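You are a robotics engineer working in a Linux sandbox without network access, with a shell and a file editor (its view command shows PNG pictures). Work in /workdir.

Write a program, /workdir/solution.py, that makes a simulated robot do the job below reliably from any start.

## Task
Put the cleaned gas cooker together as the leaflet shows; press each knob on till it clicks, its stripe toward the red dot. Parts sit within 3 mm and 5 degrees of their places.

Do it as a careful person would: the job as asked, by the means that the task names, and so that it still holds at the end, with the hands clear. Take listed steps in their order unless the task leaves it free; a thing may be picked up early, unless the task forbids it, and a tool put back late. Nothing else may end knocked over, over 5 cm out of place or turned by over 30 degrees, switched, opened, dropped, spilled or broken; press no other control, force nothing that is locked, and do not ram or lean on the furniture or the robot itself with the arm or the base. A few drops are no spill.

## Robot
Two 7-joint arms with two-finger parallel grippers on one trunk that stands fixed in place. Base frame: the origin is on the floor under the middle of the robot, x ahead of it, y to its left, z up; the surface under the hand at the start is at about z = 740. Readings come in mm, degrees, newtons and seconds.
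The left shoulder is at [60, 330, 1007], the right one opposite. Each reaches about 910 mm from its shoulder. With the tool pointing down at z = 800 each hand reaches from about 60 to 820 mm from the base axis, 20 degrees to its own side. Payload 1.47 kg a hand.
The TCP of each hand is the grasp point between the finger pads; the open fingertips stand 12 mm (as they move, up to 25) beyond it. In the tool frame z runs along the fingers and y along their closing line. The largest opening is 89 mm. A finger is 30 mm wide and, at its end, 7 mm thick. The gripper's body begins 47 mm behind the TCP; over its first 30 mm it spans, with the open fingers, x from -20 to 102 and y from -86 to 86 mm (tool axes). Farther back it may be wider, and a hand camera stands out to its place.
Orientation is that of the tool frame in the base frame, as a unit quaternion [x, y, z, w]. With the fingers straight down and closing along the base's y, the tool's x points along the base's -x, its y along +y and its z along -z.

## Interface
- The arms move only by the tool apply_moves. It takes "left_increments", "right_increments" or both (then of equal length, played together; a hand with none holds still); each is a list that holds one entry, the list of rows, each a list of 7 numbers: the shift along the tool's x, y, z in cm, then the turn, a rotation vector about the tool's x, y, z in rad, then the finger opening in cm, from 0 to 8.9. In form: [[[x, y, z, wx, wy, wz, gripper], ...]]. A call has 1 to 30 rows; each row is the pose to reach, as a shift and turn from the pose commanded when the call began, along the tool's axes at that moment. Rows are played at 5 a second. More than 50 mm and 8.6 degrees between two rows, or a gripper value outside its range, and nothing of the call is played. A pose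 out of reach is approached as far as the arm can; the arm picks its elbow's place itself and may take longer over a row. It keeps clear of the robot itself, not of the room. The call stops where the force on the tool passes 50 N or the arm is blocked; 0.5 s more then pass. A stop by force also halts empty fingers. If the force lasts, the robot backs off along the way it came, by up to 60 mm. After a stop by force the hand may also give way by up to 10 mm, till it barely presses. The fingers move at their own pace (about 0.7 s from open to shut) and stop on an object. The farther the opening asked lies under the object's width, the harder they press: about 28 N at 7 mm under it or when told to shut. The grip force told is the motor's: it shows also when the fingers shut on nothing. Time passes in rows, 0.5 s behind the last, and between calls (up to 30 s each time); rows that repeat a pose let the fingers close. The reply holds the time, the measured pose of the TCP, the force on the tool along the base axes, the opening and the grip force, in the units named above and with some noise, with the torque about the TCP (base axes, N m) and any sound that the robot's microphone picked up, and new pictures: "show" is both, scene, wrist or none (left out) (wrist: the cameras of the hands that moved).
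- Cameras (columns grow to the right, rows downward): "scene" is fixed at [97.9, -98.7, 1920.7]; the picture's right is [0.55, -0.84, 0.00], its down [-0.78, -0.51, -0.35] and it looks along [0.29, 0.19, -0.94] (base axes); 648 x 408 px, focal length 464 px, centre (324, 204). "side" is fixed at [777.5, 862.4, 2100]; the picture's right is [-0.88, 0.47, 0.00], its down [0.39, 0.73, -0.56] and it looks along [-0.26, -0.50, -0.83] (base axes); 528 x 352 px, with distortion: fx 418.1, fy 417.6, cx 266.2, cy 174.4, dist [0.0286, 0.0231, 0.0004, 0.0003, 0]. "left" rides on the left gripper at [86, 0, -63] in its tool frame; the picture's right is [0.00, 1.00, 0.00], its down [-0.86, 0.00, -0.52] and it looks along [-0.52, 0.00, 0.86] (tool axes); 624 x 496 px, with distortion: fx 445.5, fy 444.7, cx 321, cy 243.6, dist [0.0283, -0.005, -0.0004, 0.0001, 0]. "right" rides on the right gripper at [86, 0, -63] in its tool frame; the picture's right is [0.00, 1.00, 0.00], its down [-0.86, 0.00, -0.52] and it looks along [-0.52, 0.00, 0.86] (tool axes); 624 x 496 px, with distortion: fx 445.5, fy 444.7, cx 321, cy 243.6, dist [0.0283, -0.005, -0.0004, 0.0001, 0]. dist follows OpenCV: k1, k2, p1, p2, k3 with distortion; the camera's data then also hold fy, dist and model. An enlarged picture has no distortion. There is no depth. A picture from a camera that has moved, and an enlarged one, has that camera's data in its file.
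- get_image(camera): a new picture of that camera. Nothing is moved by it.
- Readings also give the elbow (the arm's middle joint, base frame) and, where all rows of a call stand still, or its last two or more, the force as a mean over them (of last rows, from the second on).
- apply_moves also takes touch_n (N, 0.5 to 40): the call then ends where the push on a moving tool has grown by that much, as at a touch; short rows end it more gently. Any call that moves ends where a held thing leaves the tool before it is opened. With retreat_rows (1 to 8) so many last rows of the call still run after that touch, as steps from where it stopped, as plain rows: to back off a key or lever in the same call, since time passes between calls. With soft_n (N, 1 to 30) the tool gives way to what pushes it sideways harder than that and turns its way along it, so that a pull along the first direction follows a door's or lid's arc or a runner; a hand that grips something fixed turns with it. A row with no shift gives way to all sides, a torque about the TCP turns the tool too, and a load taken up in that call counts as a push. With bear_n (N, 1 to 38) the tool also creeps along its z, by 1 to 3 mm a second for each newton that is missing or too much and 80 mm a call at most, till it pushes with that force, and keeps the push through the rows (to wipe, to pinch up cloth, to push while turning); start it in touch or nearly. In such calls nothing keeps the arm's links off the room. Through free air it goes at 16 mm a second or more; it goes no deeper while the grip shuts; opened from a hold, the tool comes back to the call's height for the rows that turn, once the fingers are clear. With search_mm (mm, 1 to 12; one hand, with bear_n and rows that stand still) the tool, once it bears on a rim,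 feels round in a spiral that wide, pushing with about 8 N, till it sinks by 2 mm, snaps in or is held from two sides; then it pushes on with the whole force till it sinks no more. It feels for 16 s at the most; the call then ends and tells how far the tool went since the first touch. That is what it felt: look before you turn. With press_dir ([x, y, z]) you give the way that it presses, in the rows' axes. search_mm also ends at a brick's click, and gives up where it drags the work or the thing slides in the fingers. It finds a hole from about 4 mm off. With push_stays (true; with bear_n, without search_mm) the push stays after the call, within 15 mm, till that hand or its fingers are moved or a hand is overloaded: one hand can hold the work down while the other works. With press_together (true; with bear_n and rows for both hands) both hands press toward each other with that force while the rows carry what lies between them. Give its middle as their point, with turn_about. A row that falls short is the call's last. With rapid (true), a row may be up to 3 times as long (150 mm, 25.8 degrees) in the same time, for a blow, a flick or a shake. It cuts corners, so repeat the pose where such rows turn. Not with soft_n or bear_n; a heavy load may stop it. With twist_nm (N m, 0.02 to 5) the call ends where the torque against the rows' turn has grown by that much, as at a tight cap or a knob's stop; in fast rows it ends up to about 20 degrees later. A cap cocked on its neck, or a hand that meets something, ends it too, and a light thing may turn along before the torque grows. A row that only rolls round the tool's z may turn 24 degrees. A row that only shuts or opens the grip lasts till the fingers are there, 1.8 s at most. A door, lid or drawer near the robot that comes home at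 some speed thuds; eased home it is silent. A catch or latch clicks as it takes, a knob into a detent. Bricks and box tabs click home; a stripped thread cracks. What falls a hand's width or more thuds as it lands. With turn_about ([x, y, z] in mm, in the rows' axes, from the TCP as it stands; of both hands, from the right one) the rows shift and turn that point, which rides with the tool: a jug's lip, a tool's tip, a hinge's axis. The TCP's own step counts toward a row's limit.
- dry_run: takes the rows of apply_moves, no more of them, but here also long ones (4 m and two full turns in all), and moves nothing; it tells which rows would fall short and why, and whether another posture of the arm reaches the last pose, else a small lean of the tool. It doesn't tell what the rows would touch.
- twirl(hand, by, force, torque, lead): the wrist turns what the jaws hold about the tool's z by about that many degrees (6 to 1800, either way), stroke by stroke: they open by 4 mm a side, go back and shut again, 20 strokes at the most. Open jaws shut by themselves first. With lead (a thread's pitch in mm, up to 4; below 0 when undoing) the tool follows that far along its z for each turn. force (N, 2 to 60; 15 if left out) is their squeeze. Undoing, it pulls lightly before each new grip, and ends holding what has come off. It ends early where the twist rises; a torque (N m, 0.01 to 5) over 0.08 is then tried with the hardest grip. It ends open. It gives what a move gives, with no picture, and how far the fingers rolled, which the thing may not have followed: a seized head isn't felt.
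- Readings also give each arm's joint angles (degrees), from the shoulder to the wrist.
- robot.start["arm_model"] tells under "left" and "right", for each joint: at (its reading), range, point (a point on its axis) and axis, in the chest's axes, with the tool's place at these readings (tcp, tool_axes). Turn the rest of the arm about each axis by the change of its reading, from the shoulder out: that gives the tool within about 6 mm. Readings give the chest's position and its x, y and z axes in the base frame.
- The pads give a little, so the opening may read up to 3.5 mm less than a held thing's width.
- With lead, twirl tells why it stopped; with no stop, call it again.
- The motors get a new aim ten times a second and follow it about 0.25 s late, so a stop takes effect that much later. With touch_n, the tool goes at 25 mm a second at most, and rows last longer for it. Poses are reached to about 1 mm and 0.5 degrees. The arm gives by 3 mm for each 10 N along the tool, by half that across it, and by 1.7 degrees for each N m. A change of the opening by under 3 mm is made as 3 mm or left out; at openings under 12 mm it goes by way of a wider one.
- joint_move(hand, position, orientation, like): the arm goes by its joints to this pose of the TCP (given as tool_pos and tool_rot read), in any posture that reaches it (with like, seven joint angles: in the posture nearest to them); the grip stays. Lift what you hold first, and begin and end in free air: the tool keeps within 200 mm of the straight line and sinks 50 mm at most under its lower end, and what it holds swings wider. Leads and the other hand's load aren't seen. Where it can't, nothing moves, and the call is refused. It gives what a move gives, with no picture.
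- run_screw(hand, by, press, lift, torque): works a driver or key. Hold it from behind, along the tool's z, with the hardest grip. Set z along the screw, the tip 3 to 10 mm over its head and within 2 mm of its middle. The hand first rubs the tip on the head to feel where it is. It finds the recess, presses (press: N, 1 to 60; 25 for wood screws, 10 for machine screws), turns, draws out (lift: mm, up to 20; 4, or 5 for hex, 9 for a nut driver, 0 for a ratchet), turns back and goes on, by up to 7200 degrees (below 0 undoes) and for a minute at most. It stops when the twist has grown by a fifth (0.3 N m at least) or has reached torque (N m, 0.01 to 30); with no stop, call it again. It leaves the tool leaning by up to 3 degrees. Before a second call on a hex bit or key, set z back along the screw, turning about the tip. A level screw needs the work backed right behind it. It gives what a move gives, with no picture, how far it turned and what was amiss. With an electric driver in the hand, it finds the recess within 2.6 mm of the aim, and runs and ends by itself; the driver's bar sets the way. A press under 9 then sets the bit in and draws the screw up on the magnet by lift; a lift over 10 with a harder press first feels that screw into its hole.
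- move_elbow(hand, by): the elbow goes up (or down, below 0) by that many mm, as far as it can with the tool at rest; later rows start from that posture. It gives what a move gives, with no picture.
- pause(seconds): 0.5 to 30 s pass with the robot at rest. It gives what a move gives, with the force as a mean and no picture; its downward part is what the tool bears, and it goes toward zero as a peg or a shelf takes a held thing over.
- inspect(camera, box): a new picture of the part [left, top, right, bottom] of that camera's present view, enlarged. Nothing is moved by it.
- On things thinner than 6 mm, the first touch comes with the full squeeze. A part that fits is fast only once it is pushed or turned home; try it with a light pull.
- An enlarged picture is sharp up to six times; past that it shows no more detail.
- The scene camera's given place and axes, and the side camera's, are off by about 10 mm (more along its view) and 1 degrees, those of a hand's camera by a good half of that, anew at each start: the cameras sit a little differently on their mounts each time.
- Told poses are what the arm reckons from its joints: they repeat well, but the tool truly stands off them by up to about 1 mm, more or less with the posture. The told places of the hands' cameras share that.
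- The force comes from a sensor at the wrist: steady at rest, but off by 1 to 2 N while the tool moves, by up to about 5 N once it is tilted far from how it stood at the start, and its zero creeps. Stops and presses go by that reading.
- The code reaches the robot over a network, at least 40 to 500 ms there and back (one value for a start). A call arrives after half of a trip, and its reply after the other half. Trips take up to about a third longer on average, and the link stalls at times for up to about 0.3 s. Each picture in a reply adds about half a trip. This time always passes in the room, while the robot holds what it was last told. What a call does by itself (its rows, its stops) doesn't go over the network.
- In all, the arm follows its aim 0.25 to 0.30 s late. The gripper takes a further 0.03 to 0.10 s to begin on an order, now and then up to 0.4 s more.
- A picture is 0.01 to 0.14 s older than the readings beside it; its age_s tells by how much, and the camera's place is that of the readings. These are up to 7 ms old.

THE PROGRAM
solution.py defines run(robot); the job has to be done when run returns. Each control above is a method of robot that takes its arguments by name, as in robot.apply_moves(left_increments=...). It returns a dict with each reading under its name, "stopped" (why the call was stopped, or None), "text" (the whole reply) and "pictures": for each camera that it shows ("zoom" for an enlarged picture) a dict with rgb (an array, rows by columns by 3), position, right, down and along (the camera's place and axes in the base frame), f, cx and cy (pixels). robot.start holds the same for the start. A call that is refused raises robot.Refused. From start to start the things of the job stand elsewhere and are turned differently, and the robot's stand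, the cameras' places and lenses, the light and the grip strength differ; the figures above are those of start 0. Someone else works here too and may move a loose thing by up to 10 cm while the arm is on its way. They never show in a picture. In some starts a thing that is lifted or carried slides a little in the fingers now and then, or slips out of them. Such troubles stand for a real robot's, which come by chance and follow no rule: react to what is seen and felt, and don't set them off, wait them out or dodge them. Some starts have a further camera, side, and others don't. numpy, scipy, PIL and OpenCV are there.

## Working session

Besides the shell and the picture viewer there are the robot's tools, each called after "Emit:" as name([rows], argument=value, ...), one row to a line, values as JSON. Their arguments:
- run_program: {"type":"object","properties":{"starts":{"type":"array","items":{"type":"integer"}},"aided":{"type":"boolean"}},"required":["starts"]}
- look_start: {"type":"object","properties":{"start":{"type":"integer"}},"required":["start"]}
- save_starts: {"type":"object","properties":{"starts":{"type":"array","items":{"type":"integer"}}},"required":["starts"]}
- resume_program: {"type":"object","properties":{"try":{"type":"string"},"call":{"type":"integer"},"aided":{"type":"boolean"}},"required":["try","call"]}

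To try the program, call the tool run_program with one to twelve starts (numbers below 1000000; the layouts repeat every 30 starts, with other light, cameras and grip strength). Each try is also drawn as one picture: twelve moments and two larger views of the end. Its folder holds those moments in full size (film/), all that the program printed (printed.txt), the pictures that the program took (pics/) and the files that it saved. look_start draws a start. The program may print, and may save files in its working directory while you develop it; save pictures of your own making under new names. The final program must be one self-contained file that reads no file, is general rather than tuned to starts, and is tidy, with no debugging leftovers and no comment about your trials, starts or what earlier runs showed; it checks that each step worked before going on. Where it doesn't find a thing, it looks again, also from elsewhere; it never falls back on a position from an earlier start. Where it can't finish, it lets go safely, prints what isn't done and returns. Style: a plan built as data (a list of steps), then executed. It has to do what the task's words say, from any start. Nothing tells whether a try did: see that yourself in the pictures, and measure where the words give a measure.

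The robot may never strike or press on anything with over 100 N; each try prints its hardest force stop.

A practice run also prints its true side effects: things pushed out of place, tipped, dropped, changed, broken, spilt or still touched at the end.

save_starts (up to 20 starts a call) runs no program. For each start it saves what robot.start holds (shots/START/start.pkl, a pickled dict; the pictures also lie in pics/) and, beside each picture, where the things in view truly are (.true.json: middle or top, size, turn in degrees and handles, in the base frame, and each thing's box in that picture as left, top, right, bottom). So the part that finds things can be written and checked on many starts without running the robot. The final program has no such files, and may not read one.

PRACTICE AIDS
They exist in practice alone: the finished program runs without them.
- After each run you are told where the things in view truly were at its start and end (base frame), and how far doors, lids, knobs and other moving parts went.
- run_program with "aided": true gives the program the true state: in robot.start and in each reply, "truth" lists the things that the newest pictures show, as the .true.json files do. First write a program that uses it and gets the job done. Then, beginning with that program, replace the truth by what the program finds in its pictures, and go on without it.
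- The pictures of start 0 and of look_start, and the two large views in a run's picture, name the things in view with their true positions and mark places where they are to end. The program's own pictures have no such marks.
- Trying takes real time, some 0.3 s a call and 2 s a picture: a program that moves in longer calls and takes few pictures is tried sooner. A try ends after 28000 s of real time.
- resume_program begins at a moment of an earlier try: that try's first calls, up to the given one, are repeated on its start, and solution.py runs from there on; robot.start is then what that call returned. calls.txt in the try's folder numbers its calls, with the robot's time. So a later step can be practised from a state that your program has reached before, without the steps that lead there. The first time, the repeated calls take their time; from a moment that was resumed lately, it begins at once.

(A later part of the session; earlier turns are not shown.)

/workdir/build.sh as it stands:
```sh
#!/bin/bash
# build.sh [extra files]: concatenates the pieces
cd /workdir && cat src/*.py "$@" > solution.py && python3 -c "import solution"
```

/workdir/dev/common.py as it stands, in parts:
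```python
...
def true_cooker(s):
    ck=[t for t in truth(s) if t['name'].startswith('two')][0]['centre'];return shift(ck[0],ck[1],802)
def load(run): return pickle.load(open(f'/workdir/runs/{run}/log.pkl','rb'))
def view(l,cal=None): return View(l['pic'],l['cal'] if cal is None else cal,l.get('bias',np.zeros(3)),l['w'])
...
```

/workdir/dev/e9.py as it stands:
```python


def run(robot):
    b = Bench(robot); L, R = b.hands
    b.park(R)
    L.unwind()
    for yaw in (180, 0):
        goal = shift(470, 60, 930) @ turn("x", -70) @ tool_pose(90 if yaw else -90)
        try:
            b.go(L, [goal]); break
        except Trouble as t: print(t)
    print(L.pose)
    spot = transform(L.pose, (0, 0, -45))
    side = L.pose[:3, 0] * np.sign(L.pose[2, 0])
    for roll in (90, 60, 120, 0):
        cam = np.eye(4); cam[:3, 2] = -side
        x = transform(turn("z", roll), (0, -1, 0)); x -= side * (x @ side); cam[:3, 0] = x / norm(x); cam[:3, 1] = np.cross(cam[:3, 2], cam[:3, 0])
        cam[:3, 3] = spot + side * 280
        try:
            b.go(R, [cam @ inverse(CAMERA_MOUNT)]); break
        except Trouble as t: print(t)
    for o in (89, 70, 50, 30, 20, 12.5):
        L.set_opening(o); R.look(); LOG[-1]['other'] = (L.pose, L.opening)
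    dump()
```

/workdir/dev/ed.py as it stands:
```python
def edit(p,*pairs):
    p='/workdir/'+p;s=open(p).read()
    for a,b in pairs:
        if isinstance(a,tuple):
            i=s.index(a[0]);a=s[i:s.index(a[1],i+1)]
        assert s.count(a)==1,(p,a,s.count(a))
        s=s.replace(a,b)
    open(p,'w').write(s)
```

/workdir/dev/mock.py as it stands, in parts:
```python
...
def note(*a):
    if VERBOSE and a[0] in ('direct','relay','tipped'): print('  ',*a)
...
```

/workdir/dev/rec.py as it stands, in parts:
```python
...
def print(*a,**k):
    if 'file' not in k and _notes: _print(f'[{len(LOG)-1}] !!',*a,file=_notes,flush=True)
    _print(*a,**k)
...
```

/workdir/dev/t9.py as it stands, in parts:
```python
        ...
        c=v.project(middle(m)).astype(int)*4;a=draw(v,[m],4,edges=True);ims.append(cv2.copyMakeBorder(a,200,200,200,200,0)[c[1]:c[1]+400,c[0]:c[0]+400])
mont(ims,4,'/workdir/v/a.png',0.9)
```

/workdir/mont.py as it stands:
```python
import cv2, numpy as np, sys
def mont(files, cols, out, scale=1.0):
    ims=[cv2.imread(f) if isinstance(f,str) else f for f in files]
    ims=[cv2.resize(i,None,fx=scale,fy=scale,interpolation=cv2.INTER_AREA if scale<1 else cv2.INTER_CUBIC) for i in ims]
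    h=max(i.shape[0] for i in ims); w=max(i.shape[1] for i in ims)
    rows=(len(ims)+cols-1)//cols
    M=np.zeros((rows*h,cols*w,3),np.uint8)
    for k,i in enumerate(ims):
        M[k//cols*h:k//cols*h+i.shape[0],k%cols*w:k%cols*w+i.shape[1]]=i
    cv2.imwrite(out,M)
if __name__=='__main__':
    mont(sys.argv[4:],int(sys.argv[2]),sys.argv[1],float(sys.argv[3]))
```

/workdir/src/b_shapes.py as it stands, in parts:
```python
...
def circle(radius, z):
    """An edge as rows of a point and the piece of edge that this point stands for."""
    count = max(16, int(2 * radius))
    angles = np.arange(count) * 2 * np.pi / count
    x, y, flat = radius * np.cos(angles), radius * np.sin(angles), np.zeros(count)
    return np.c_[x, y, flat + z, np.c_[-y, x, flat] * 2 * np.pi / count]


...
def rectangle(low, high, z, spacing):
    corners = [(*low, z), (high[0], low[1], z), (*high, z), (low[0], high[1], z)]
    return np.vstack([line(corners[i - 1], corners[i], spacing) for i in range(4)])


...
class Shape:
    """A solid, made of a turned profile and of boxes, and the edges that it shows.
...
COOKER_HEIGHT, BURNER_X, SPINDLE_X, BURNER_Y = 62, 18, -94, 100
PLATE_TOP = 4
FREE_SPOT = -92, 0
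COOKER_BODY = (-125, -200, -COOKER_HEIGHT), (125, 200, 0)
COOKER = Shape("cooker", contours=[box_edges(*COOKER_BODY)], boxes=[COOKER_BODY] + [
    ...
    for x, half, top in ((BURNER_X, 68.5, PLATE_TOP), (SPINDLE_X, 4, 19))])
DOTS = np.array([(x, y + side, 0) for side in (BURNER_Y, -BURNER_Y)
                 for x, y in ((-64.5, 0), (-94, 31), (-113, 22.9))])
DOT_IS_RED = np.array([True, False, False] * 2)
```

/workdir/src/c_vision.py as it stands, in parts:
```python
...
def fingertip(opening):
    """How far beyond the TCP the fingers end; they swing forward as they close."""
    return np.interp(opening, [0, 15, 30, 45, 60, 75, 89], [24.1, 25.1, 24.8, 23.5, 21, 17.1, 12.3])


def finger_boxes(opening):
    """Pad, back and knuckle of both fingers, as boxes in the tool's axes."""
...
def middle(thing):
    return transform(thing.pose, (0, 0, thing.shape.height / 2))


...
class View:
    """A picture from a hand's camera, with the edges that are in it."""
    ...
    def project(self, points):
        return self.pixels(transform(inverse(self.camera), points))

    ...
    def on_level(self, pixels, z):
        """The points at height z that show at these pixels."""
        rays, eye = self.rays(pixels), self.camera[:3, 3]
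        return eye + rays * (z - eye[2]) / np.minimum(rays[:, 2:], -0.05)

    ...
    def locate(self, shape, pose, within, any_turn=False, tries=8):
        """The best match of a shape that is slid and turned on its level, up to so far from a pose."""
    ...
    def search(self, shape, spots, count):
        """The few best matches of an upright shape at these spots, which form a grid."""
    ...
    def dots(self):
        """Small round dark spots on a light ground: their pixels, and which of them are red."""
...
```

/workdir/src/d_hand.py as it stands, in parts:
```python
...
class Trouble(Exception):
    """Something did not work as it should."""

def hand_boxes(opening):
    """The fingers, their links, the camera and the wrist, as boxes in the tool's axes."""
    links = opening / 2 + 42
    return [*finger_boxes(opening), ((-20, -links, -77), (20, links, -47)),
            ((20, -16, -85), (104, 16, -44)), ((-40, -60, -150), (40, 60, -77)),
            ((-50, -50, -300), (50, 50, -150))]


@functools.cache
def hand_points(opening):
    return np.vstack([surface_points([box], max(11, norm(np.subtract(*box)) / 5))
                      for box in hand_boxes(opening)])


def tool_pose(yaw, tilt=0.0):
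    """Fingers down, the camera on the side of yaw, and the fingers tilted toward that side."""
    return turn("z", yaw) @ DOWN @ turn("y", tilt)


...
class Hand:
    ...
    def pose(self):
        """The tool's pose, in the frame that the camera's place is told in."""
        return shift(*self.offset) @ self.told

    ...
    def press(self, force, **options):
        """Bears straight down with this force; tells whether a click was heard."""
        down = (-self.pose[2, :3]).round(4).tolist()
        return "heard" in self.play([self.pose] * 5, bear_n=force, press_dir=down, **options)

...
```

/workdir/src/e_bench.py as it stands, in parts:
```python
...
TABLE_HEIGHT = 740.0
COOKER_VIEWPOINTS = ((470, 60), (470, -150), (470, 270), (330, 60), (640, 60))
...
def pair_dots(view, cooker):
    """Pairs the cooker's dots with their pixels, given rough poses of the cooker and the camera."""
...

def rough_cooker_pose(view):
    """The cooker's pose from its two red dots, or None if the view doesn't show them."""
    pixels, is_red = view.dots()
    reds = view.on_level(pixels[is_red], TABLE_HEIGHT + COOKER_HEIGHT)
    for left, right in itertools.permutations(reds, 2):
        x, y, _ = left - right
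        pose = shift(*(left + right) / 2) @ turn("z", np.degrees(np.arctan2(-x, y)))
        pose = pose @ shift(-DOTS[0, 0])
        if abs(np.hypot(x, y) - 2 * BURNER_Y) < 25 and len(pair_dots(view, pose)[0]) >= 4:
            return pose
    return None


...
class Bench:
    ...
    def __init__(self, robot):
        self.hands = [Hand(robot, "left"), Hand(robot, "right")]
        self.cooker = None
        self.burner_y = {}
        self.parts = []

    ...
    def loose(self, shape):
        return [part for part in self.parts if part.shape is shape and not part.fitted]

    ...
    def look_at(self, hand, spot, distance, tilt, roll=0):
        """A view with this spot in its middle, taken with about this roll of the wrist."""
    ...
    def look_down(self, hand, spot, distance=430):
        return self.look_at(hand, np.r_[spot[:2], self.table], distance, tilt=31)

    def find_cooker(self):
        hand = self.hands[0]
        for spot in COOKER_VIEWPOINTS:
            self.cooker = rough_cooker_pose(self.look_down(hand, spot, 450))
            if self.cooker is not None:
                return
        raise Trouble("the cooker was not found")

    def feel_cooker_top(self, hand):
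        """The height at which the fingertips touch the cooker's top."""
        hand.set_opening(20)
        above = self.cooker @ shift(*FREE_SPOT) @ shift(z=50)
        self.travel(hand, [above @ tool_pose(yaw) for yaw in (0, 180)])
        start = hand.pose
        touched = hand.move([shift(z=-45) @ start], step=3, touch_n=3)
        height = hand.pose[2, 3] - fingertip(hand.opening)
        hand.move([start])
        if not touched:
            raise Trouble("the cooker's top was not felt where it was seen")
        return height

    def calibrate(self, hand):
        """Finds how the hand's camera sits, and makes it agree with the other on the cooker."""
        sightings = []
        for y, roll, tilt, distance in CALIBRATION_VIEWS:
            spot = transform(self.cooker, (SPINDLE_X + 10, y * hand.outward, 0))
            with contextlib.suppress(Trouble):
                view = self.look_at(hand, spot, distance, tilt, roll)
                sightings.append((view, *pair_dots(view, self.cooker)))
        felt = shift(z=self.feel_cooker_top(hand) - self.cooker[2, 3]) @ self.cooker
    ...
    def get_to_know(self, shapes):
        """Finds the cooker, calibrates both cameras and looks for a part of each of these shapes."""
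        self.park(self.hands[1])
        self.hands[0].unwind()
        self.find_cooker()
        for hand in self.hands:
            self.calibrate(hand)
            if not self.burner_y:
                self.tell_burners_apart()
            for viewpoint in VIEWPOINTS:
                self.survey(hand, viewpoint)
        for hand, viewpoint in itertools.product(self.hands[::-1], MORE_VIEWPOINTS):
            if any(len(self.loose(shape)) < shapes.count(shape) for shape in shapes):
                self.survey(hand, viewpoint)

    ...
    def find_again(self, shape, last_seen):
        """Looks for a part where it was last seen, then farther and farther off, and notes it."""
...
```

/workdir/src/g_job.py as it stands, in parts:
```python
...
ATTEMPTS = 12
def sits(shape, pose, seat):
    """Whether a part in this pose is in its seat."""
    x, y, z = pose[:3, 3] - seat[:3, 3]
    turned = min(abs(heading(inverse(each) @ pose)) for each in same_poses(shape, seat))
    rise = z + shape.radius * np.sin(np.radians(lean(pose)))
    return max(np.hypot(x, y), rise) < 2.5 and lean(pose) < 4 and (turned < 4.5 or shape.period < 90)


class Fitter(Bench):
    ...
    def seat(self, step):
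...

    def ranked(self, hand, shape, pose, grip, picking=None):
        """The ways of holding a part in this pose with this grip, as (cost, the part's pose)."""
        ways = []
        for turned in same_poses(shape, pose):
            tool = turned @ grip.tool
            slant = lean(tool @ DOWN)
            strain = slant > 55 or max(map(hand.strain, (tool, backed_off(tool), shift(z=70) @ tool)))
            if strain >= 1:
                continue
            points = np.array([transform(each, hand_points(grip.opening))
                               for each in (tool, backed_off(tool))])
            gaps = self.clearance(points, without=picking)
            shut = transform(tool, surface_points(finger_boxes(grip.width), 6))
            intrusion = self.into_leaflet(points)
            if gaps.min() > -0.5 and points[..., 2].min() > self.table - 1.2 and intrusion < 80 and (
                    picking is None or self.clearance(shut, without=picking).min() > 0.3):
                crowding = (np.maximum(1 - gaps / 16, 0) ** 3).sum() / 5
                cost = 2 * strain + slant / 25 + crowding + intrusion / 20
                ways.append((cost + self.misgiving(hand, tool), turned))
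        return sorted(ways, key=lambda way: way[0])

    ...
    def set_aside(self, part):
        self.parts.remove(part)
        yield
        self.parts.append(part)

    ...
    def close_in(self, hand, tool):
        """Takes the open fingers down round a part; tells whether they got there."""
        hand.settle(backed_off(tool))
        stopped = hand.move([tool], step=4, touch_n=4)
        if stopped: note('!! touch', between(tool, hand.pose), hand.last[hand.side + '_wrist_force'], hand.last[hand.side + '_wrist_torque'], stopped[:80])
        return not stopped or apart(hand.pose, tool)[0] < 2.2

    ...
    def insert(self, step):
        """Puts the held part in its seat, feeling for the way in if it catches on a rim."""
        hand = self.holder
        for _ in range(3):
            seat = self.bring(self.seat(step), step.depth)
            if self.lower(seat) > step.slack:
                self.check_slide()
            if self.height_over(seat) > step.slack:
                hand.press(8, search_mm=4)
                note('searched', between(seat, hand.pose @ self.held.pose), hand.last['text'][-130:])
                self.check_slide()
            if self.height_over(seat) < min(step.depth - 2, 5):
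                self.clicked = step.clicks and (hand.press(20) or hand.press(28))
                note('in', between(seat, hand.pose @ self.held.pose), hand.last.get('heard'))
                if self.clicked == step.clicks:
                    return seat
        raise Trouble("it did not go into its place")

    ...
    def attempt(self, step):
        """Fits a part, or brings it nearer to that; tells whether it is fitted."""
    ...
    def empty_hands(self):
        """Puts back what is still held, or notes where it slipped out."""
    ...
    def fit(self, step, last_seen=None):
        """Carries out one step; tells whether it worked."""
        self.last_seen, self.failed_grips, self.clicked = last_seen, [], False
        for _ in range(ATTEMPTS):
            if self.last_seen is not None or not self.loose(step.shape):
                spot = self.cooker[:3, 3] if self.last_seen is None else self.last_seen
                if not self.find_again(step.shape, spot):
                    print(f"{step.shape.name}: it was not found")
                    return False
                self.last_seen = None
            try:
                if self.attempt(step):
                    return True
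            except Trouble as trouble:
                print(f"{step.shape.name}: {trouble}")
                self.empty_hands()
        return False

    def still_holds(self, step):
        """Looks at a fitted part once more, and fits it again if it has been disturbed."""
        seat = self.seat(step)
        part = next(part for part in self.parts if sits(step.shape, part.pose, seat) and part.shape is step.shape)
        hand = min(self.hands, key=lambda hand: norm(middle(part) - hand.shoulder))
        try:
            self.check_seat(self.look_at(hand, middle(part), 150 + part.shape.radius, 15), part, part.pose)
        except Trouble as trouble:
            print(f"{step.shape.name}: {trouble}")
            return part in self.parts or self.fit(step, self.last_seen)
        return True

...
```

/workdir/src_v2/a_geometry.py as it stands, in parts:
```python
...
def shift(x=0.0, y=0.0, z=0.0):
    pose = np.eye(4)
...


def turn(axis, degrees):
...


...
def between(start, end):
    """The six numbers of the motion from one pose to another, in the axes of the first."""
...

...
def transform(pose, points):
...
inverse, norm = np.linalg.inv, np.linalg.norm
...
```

```bash
cd /workdir/dev && cat > t15.py <<'E'
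from common import *
L=load('022_start3');cal=[l['cal'] for l in load('014_start3') if l['side']=='right'][-1]
ims=[];K=3
for l in L:
    v=view(l,cal);pose,w=l['other']
    y,z=np.meshgrid(np.arange(-100,100,1/K)[:int(200*K)],np.arange(-130,35,1/K))
    x0=14*np.sign(transform(inverse(pose),v.camera[:3,3])[0])
    p=v.project(transform(pose,np.stack([y*0+x0,y,z],-1).reshape(-1,3))).reshape(*y.shape,2)
    a=cv2.remap(np.ascontiguousarray(v.rgb[...,::-1]),np.float32(p[...,0]),np.float32(p[...,1]),cv2.INTER_CUBIC)
    a=np.uint8(255*(a/255)**0.6)
    for lo,hi in hand_boxes(w): cv2.rectangle(a,(int((lo[1]+100)*K),int((lo[2]+130)*K)),(int((hi[1]+100)*K),int((hi[2]+130)*K)),(0,255,0),1)
    cv2.putText(a,str(w),(5,20),0,0.6,(0,255,255),2);ims.append(a)
print(transform(inverse(pose),v.camera[:3,3]))
mont(ims,3,'/workdir/v/a.png',0.9)
E
python3 t15.py
```

```text
[-274.27   -0.    -44.21]
```

View /workdir/v/a.png

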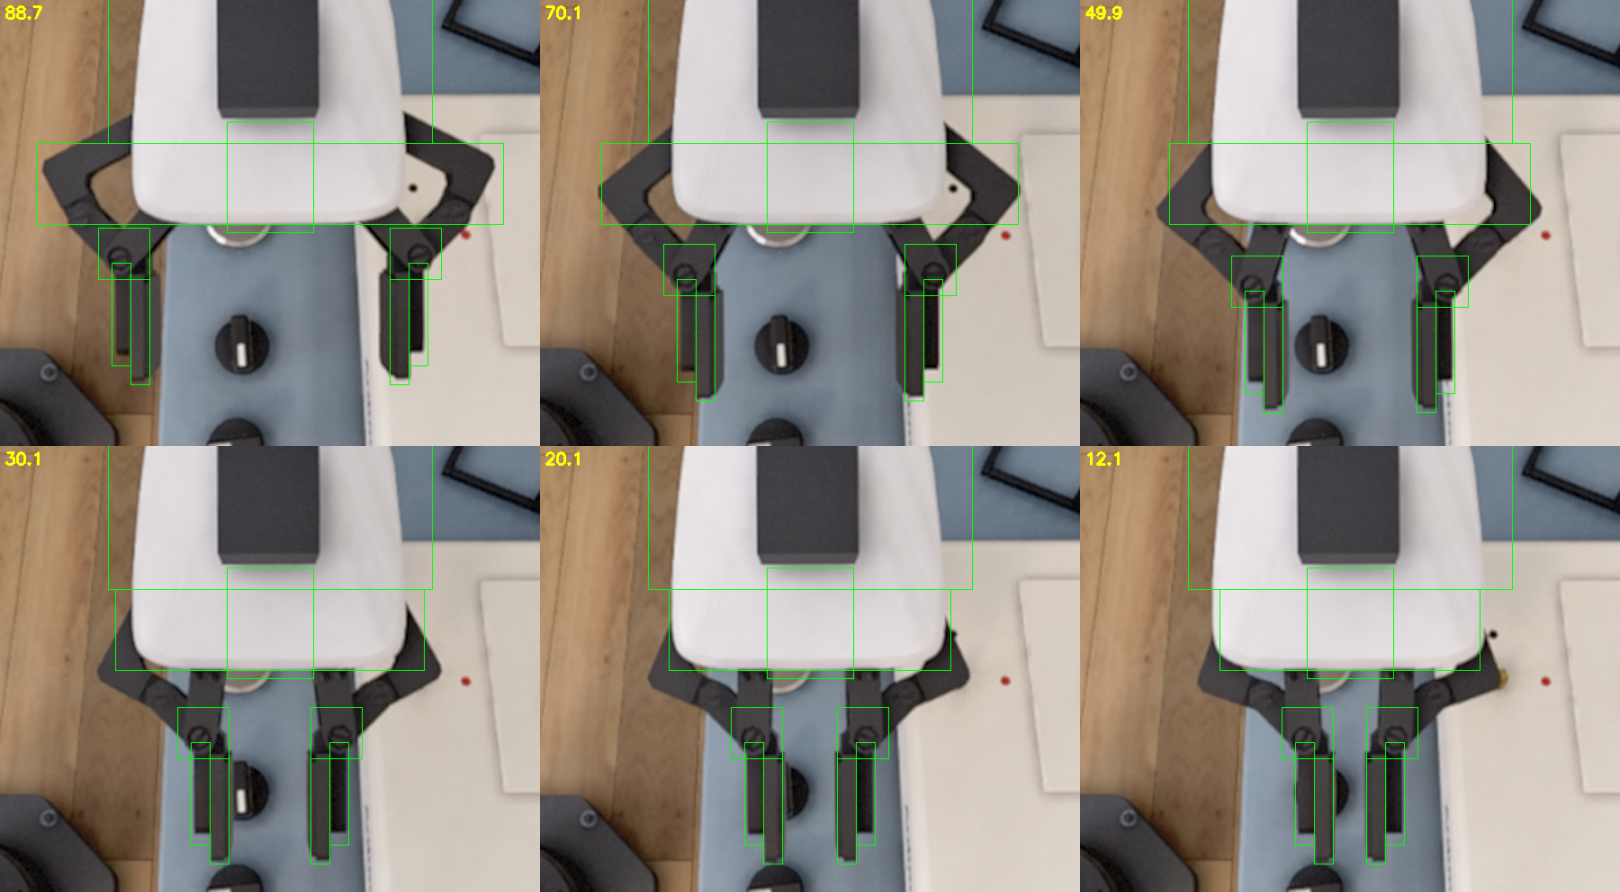

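```bash
cd /workdir && python3 - <<'E'
s=open('dev/e9.py').read()
s=s.replace("tool_pose(90 if yaw else -90)","tool_pose(yaw)").replace("side = L.pose[:3, 0] * np.sign(L.pose[2, 0])","side = L.pose[:3, 1] * np.sign(L.pose[2, 1])").replace("(0, 0, -45)","(20, 0, -110)").replace("(89, 70, 50, 30, 20, 12.5)","(89, 30)").replace("* 280","* 360")
open('dev/e10.py','w').write(s)
E
./build.sh dev/rec.py dev/e10.py
```

```text
(no output)
```

Emit:
run_program(starts=[3], aided=true)

```text
start 3: the program ran to its end; ended at 29 s after 12 calls; force stops 0; side effects: none; picture: runs/023_start3/film.png
truly, at the start (base frame, mm): small drip bowl middle [491.0, 355.0, 747.0], turned 84.0 degrees; brass mixing tube middle [444.0, 242.0, 756.0], turned -88.0 degrees; small burner crown middle [488.0, -490.0, 753.0], turned 144.0 degrees; small burner cap middle [640.0, -409.0, 748.0], turned -63.0 degrees; pan support middle [707.0, 377.0, 770.0], turned -117.0 degrees; chrome knob ring middle [450.0, 187.0, 744.0], turned -177.0 degrees; large drip bowl middle [541.0, -255.0, 747.0], turned -19.0 degrees; brass mixing tube middle [555.0, -423.0, 756.0], turned 106.0 degrees; large burner crown middle [489.0, 506.0, 753.0], turned 106.0 degrees; large burner cap middle [586.0, 529.0, 748.0], turned 172.0 degrees; pan support middle [783.0, -308.0, 770.0], turned -90.0 degrees; chrome knob ring middle [472.0, -64.0, 744.0], turned -122.0 degrees; gas knob middle [453.0, 94.0, 753.0], turned -176.0 degrees; gas knob middle [450.0, 31.0, 753.0], turned 96.0 degrees; two-ring gas cooker middle [655.0, 50.0, 782.0], turned -90.0 degrees
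truly, at the end (base frame, mm): small drip bowl middle [491.0, 355.0, 747.0], turned 84.0 degrees; brass mixing tube middle [444.0, 242.0, 756.0], turned -88.0 degrees; small burner crown middle [488.0, -490.0, 753.0], turned 144.0 degrees; small burner cap middle [640.0, -409.0, 748.0], turned -63.0 degrees; pan support middle [707.0, 377.0, 770.0], turned -117.0 degrees; chrome knob ring middle [450.0, 187.0, 744.0], turned -177.0 degrees; large drip bowl middle [541.0, -255.0, 747.0], turned -19.0 degrees; brass mixing tube middle [555.0, -423.0, 756.0], turned 106.0 degrees; large burner crown middle [489.0, 506.0, 753.0], turned 106.0 degrees; large burner cap middle [586.0, 529.0, 748.0], turned 172.0 degrees; pan support middle [783.0, -308.0, 770.0], turned -90.0 degrees; chrome knob ring middle [472.0, -64.0, 744.0], turned -122.0 degrees; gas knob middle [453.0, 94.0, 753.0], turned -176.0 degrees; gas knob middle [450.0, 31.0, 753.0], turned 96.0 degrees; two-ring gas cooker middle [655.0, 50.0, 782.0], turned -90.0 degrees
the left hand found no way to its goal
[[  1.   -0.    0.  470.6]
 [  0.   -0.3  -0.9  59.8]
 [  0.    0.9  -0.3 929.4]
 [  0.    0.    0.    1. ]]
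```

```bash
cd /workdir/dev && cat > t16.py <<'E'
from common import *
L=load('023_start3');cal=[l['cal'] for l in load('014_start3') if l['side']=='right'][-1]
ims=[];K=2
for l in L:
    v=view(l,cal);pose,w=l['other']
    x,z=np.meshgrid(np.arange(-130,170,1/K),np.arange(-320,40,1/K))
    p=v.project(transform(pose,np.stack([x,x*0+15*np.sign(transform(inverse(pose),v.camera[:3,3])[1]),z],-1).reshape(-1,3))).reshape(*x.shape,2)
    a=cv2.remap(np.ascontiguousarray(v.rgb[...,::-1]),np.float32(p[...,0]),np.float32(p[...,1]),cv2.INTER_CUBIC)
    a=np.uint8(255*(a/255)**0.6)
    for lo,hi in hand_boxes(w): cv2.rectangle(a,(int((lo[0]+130)*K),int((lo[2]+320)*K)),(int((hi[0]+130)*K),int((hi[2]+320)*K)),(0,255,0),1)
    cv2.putText(a,str(w),(5,20),0,0.6,(0,255,255),2);ims.append(a)
print(transform(inverse(pose),v.camera[:3,3]))
mont(ims,2,'/workdir/v/a.png',1)
E
python3 t16.py
```

```text
[  20.22  354.08 -108.68]
```

View /workdir/v/a.png

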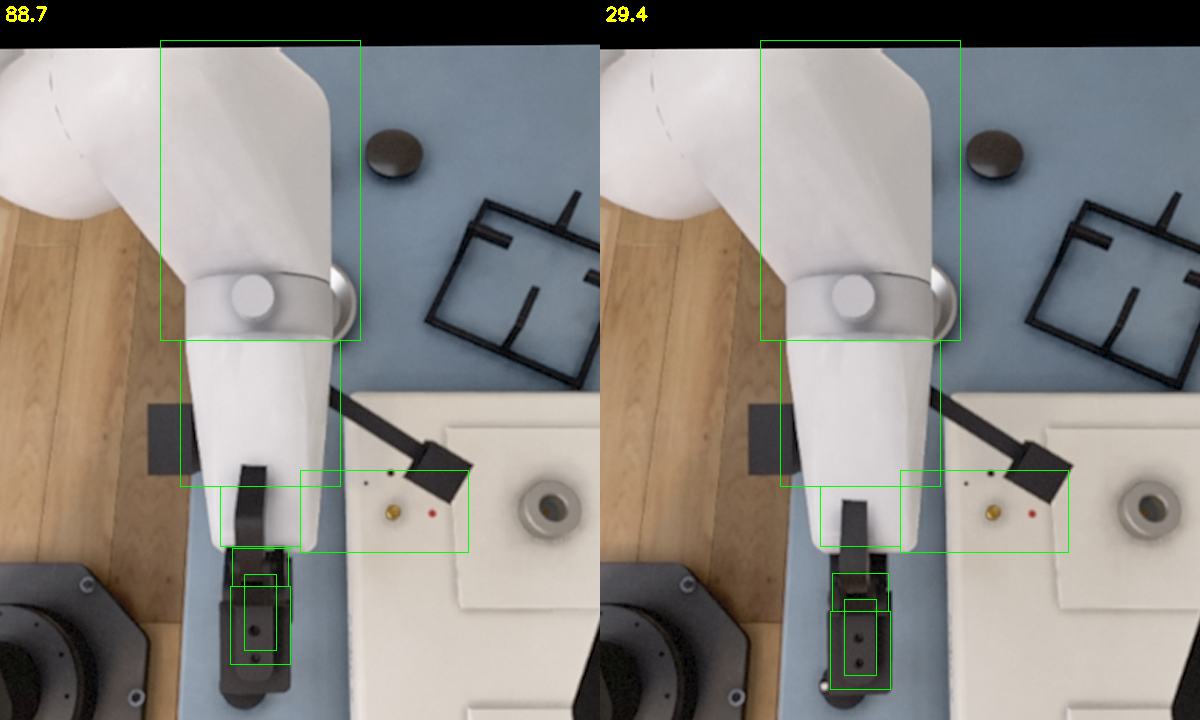

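```bash
cd /workdir/dev && python3 - <<'E'
from common import *
L=load('021_start49');cal={l['side']:l['cal'] for l in L}
for l in [l for l in L if 'calibrate' in l['by']][2:5]:
    v=view(l,cal[l['side']]);ck=true_cooker(49);d,p=pair_dots(v,ck)
    g=v.rgb[...,1].astype(float);out=[]
    for D,q in zip(d,p):
        c=v.on_level(q[None],802)[0];rs=np.arange(0,7,.05)
        prof=[ndimage.map_coordinates(g,v.project(c+circle(r+1e-6,0)[:,:3]).T[::-1],order=1).mean() for r in rs]
        out.append((D[:2].tolist(),round(np.interp((prof[0]+prof[-1])/2,np.maximum.accumulate(prof),rs),2)))
    print(out)
E
```

```text
[([-94.0, 131.0], np.float64(3.2)), ([-113.0, 122.9], np.float64(1.84)), ([-64.5, 100.0], np.float64(3.23))]
[([-113.0, 122.9], np.float64(1.81)), ([-94.0, 131.0], np.float64(3.21)), ([-64.5, 100.0], np.float64(3.15)), ([-64.5, -100.0], np.float64(3.03))]
[([-64.5, 100.0], np.float64(3.2)), ([-94.0, 131.0], np.float64(3.2)), ([-113.0, 122.9], np.float64(1.82))]
```

```bash
cd /workdir/dev && cp -r ../src ../src_v3 && python3 - <<'E'
from ed import edit
s=open('/workdir/src/b_shapes.py').read()
i=s.index('COOKER_BODY =')
s=s[:i]+'''DOTS = np.array([(x, y + side, 0) for side in (BURNER_Y, -BURNER_Y)
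                 for x, y in ((-64.5, 0), (-94, 31), (-113, 22.9))])
DOT_IS_RED, DOT_RADII = np.array([True, False, False] * 2), (3.2, 3.2, 1.8) * 2
COOKER_BODY = (-125, -200, -COOKER_HEIGHT), (125, 200, 0)
PLATES_AND_SPINDLES = [((x - half, y - half, 0), (x + half, y + half, top)) for y in (BURNER_Y, -BURNER_Y)
                       for x, half, top in ((BURNER_X, 68.5, PLATE_TOP), (SPINDLE_X, 4, 19))]
COOKER = Shape("cooker", boxes=[COOKER_BODY, *PLATES_AND_SPINDLES], period=360,
               creases=[circle(radius, 0) + (*dot, 0, 0, 0) for dot, radius in zip(DOTS, DOT_RADII)])


'''
open('/workdir/src/b_shapes.py','w').write(s)
edit('src/d_hand.py',(('def hand_boxes','@functools.cache'),'''def hand_boxes(opening):
    """The fingers, their links, the gripper's body, the camera and the wrist, in the tool's axes."""
    knuckle = opening / 2 + 16, fingertip(opening) - 45
    elbow = 53 + 0.37 * opening, np.interp(opening, [0, 30, 60, 89], [-40, -46, -55, -70])
    links = [np.sort([(-8, side * (y - 10), z - 8), (8, side * y, z + 2)], axis=0)
             for y, z in np.linspace(knuckle, elbow, 5)[1:] for side in (1, -1)]
    body = [((-25, -51, -83), (25, 51, -46)), ((-57, -52, -150), (40, 52, -83))]
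    camera, wrist = ((40, -16, -100), (107, 16, -62)), ((-50, -50, -300), (50, 50, -150))
    return [*finger_boxes(opening), *links, *body, camera, wrist]


'''))
E
cat > t17.py <<'E'
from common import *
import re
for run in sorted(os.path.basename(os.path.dirname(p)) for p in glob.glob('/workdir/runs/02[01]*/log.pkl')):
    L=load(run);cal={l['side']:(l['cal'],l['bias']) for l in L};ck=[l['hunt']['cooker'] for l in L if 'hunt' in l]
    if ck: ck=ck[0]
    else:
        m=re.search(r'cooker \[([^\]]*)\] (\S+)',open(f'/workdir/runs/{run}/notes.txt').read());ck=shift(*map(float,m[1].split()))@turn('z',float(m[2]))
    out=[]
    for sd in ('left','right'):
        for l in [l for l in L if 'calibrate' in l['by'] and l['side']==sd][:2]:
            v=View(l['pic'],*cal[sd],l['w']);t=time.time();m=v.locate(COOKER,shift(7,-5)@ck@turn('z',2),12)
            out.append(f'{m.share:.2f} {between(ck,m.pose)[[0,1,5]].round(1)}')
    print(run,*out,round(time.time()-t,1))
print(len(hand_points(30)),len(hand_points(89)))
E
python3 t17.py
```

```text
020_start18 0.72 [-0.1 -0.1 -0. ] 0.76 [0.2 0.1 0. ] 0.78 [ 0.2 -0.8 -0.3] 0.85 [ 0.8 -0.4 -0.3] 0.4
020_start30 0.84 [-0.   0.1 -0. ] 0.87 [-0.1  0.1  0. ] 0.87 [ 0.1 -0.3 -0.1] 0.89 [ 0.1  0.  -0. ] 0.4
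020_start31 0.87 [-0.1 -0.  -0. ] 0.89 [ 0.  -0.1 -0. ] 0.80 [-0.3  0.   0.1] 0.84 [-0.2  0.1  0.1] 0.4
020_start32 0.82 [-0.  0.  0.] 0.85 [0.1 0.  0. ] 0.83 [ 0.3 -0.5 -0.2] 0.87 [ 0.6 -0.6 -0.3] 0.4
020_start33 0.89 [-0.   0.2  0. ] 0.89 [ 0. -0.  0.] 0.91 [ 0.1 -0.1 -0.1] 0.93 [ 0.2 -0.1 -0. ] 0.3
020_start34 0.86 [-0.2  0.1 -0. ] 0.90 [0.2 0.1 0. ] 0.78 [-0.   0.2  0. ] 0.81 [-0.1 -0.   0.1] 0.3
020_start35 0.77 [0.1 0.1 0. ] 0.80 [-0.1 -0.3 -0. ] 0.86 [ 0.1 -0.3 -0.1] 0.91 [ 0.1 -0.1 -0.1] 0.4
020_start36 0.79 [0.2 0.1 0. ] 0.83 [-0.2  0.1  0. ] 0.76 [ 0.1 -0.2 -0.1] 0.84 [ 0.2 -0.2 -0.1] 0.4
021_start37 0.88 [-0.   0.1 -0. ] 0.88 [-0.   0.1  0. ] 0.79 [ 0.4 -0.6 -0.4] 0.84 [ 0.7 -0.4 -0.3] 0.3
021_start38 0.86 [-0.   0.2  0. ] 0.86 [ 0.1 -0.1 -0. ] 0.84 [ 0.2 -0.4 -0.1] 0.88 [ 0.2 -0.  -0.1] 0.3
021_start40 0.87 [-0.2  0.2 -0. ] 0.87 [ 0.  -0.2 -0. ] 0.87 [-0.2 -0.5 -0.1] 0.89 [ 0.2  0.  -0.1] 0.4
021_start41 0.81 [-0.1 -0.  -0. ] 0.80 [-0.1 -0.2 -0. ] 0.84 [-0.3 -0.   0.1] 0.89 [-0.2  0.3  0.1] 0.3
021_start44 0.86 [-0.2  0.1  0. ] 0.87 [ 0.3 -0.2 -0. ] 0.79 [ 0.3 -0.1 -0.1] 0.86 [ 0.3 -0.5 -0.2] 0.4
021_start46 0.70 [-0.3  0.2  0. ] 0.75 [ 0.1 -0.2 -0. ] 0.85 [-0.5  0.4  0.2] 0.86 [-0.2  0.3  0.3] 0.3
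021_start47 0.82 [-0.   0.1  0. ] 0.81 [ 0.1 -0.3 -0.1] 0.84 [ 0.2 -0.4 -0.1] 0.91 [ 0.3 -0.4 -0.2] 0.5
021_start48 0.78 [0.  0.1 0. ] 0.80 [-0.  -0.2 -0. ] 0.91 [-0.3  0.3  0.3] 0.88 [-0.6  0.2  0.2] 0.3
021_start49 0.85 [-0.2  0.  -0. ] 0.85 [ 0.3 -0.1 -0. ] 0.87 [ 0.4 -0.5 -0.2] 0.90 [ 0.4 -0.3 -0.2] 0.4
582 582
```

```bash
cd /workdir/dev && python3 - <<'E'
from ed import edit
edit('src/e_bench.py',
('''def rough_cooker_pose(view):
    """The cooker's pose from its two red dots, or None if the view doesn't show them."""
    pixels, is_red = view.dots()
    reds = view.on_level(pixels[is_red], TABLE_HEIGHT + COOKER_HEIGHT)
''','''def rough_cooker_pose(view, level=TABLE_HEIGHT + COOKER_HEIGHT):
    """The cooker's pose from its two red dots, or None if the view doesn't show them."""
    pixels, is_red = view.dots()
    reds = view.on_level(pixels[is_red], level)
'''),
('''        self.cooker = None
        self.burner_y = {}
''','''        self.cooker, self.jolted = None, False
        self.burner_y = {}
'''),
(('    def find_cooker','    def feel_cooker_top'),'''    def find_cooker(self):
        for spot in COOKER_VIEWPOINTS:
            with contextlib.suppress(Trouble):
                view = self.look_down(self.hands[0], spot, 450)
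                pose = rough_cooker_pose(view, self.table + COOKER_HEIGHT)
                if pose is not None:
                    return self.shift_cooker(pose)
        raise Trouble("the cooker was not found")

    def shift_cooker(self, pose):
        """Notes a new pose of the cooker, and of all that is fitted to it."""
        for part in self.parts:
            if part.fitted:
                part.pose = pose @ inverse(self.cooker) @ part.pose
        self.cooker = pose

    def follow_cooker(self):
        """Looks where the cooker stands if it may have been jolted, as it slides easily."""
        for _ in range(2 * self.jolted):
            view = self.look_down(self.hands[0], transform(self.cooker, (SPINDLE_X + 10, 0, 0)), 362)
            match = view.locate(COOKER, self.cooker, 12)
            note('follow', COOKER.name, match, self.cooker)
            if match.share > 0.3:
                self.jolted = False
                return self.shift_cooker(match.pose)
            with contextlib.suppress(Trouble):
                self.find_cooker()

'''),
('''        self.find_cooker()
        for hand in self.hands:''','''        self.find_cooker()
        for hand in self.hands:'''))
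edit('src/g_job.py',
('''                crowding = (np.maximum(1 - gaps / 16, 0) ** 3).sum() / 5
''','''                crowding = (np.maximum(1 - gaps / 16, 0) ** 3).sum() / 5 + max(0, 2 - gaps.min() / 2)
'''),
('''        return not stopped or apart''','''        self.jolted |= bool(stopped)
        return not stopped or apart'''),
('''                hand.press(8, search_mm=4)
''','''                self.jolted = True
                hand.press(8, search_mm=4)
'''),
('''        self.parts.remove(part)
        self.last_seen = middle(part)
        raise Trouble(why)''','''        self.parts.remove(part)
        self.last_seen = middle(part)
        raise Trouble(why)'''),
(('        for _ in range(ATTEMPTS):','    def still_holds'),'''        for _ in range(ATTEMPTS):
            try:
                self.follow_cooker()
                if self.last_seen is not None or not self.loose(step.shape):
                    spot = self.cooker[:3, 3] if self.last_seen is None else self.last_seen
                    if not self.find_again(step.shape, spot):
                        print(f"{step.shape.name}: it was not found")
                        return False
                    self.last_seen = None
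                if self.attempt(step):
                    return True
            except Trouble as trouble:
                print(f"{step.shape.name}: {trouble}")
                self.jolted = True
                self.empty_hands()
        return False

'''),
('''        seat = self.seat(step)
        part = next(part for part in self.parts if sits(step.shape, part.pose, seat) and part.shape is step.shape)
''','''        self.follow_cooker()
        part = next(part for part in self.parts
                    if part.shape is step.shape and sits(step.shape, part.pose, self.seat(step)))
'''),
('''            return part in self.parts or self.fit''','''            self.jolted = True
            return part in self.parts or self.fit'''))
E
cat mock.py | head -60
```

```text
# planner test without vision or physics
from common import *
import builtins,types
def note(*a):
    if VERBOSE and a[0] in ('direct','relay','tipped'): print('  ',*a)
import common;common.note=note
VERBOSE=len(sys.argv)>2
class Fake:
    class Refused(Exception): pass
    def __init__(s,n): s.start=pickle.load(open(f'/workdir/shots/{n}/start.pkl','rb'))
def play(self,poses,**k):
    self.told=poses[-1];self.last={self.side+'_wrist_force':0,'text':''};return {'stopped':None,'heard':1}
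Hand.play=play;Hand.can_follow=lambda s,p:True;Hand.unwind=lambda s:None
def so(self,o):
    self.ordered_opening=o;self.opening=o
Hand.set_opening=so
Hand.look=lambda s:None
Fitter.see=lambda s,h,p,within:0
Fitter.check_slide=lambda s:False
Fitter.check_hold=lambda s:None
_th=Fitter.take_hold
def th(s,h,part,grip):
    h.set_opening=lambda o:setattr(h,'opening',grip.width)
    r=_th(s,h,part,grip);del h.set_opening;return r
Fitter.take_hold=th
def lower(s,pose): s.holder.told=pose@inverse(s.held.pose);return 0
Fitter.lower=lower
def cs(s,h,part,seat): part.pose,part.fitted=seat,True
Fitter.check_seat=cs
_route=Bench.route;N=[0]
def route(self,hand,goal,load=None):
    r=_route(self,hand,goal,load)
    if r is None: N[0]+=1
    if r is None and VERBOSE: print('     no route',np.round(hand.posture(hand.pose)),np.round(hand.posture(goal)),hand.pose[:3,3],goal[:3,3])
    return r
Bench.route=route
for n in eval(sys.argv[1]):
    t0=time.time();N[0]=0
    f=Fitter(Fake(n));f.cooker=true_cooker(n);f.burner_y={'small':100,'large':-100}
    f.parts=[Part(NAME[t['name']],shift(*t['centre'][:2],740)@turn('z',t['yaw']+90)) for t in truth(n) if t['name'] in NAME]
    f.parts+=[Part(BOSSES[k],f.cooker@shift(18,y,4),fitted=True) for k,y in f.burner_y.items()]
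    f.park(f.hands[0]);f.park(f.hands[1]);relay=0
    try:
        for st in PLAN:
            f.clicked=False
            for k in range(4):
                if f.attempt(st): break
                relay+=1
            else: raise Trouble('relay loop')
        f.park(f.hands[0]);f.park(f.hands[1])
        print(n,'ok relays',relay,'failed routes',N[0],round(time.time()-t0))
    except Trouble as e: print(n,'FAIL',st.shape.name,st.burner,e)
```

```bash
cd /workdir/dev && python3 - <<'E'
from ed import edit
edit('src/e_bench.py',(('    def follow_cooker','    def feel_cooker_top'),'''    def follow_cooker(self):
        """If the cooker may have been jolted, looks where it stands now; it slides easily."""
        for second_try in (False, True) if self.jolted else ():
            if second_try:
                self.find_cooker()
            view = self.look_at(self.hands[0], transform(self.cooker, (SPINDLE_X + 10, 0, 0)), 300, 31)
            match = view.locate(COOKER, self.cooker, 12)
            note('follow', COOKER.name, match, self.cooker)
            if match.share > 0.3:
                self.shift_cooker(match.pose)
                break
        self.jolted = False

'''))
E
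timeout 570 python3 mock.py "range(0,10)" > /tmp/m1.txt & timeout 570 python3 mock.py "range(10,20)" > /tmp/m2.txt; wait; cat /tmp/m1.txt /tmp/m2.txt
```

```text
0 ok relays 0 failed routes 0 16
1 ok relays 1 failed routes 0 29
2 ok relays 0 failed routes 0 17
3 ok relays 1 failed routes 0 25
4 ok relays 1 failed routes 0 28
5 ok relays 0 failed routes 0 14
6 ok relays 0 failed routes 0 15
7 ok relays 0 failed routes 0 15
8 ok relays 1 failed routes 0 22
9 ok relays 0 failed routes 0 15
10 ok relays 0 failed routes 0 13
11 ok relays 0 failed routes 0 14
12 ok relays 0 failed routes 0 16
13 ok relays 0 failed routes 0 16
14 ok relays 1 failed routes 0 31
15 ok relays 0 failed routes 0 16
16 ok relays 1 failed routes 0 25
17 ok relays 0 failed routes 0 16
18 ok relays 0 failed routes 0 14
19 ok relays 0 failed routes 0 13
```

```bash
cd /workdir && ./build.sh dev/rec.py
```

```text
(no output)
```

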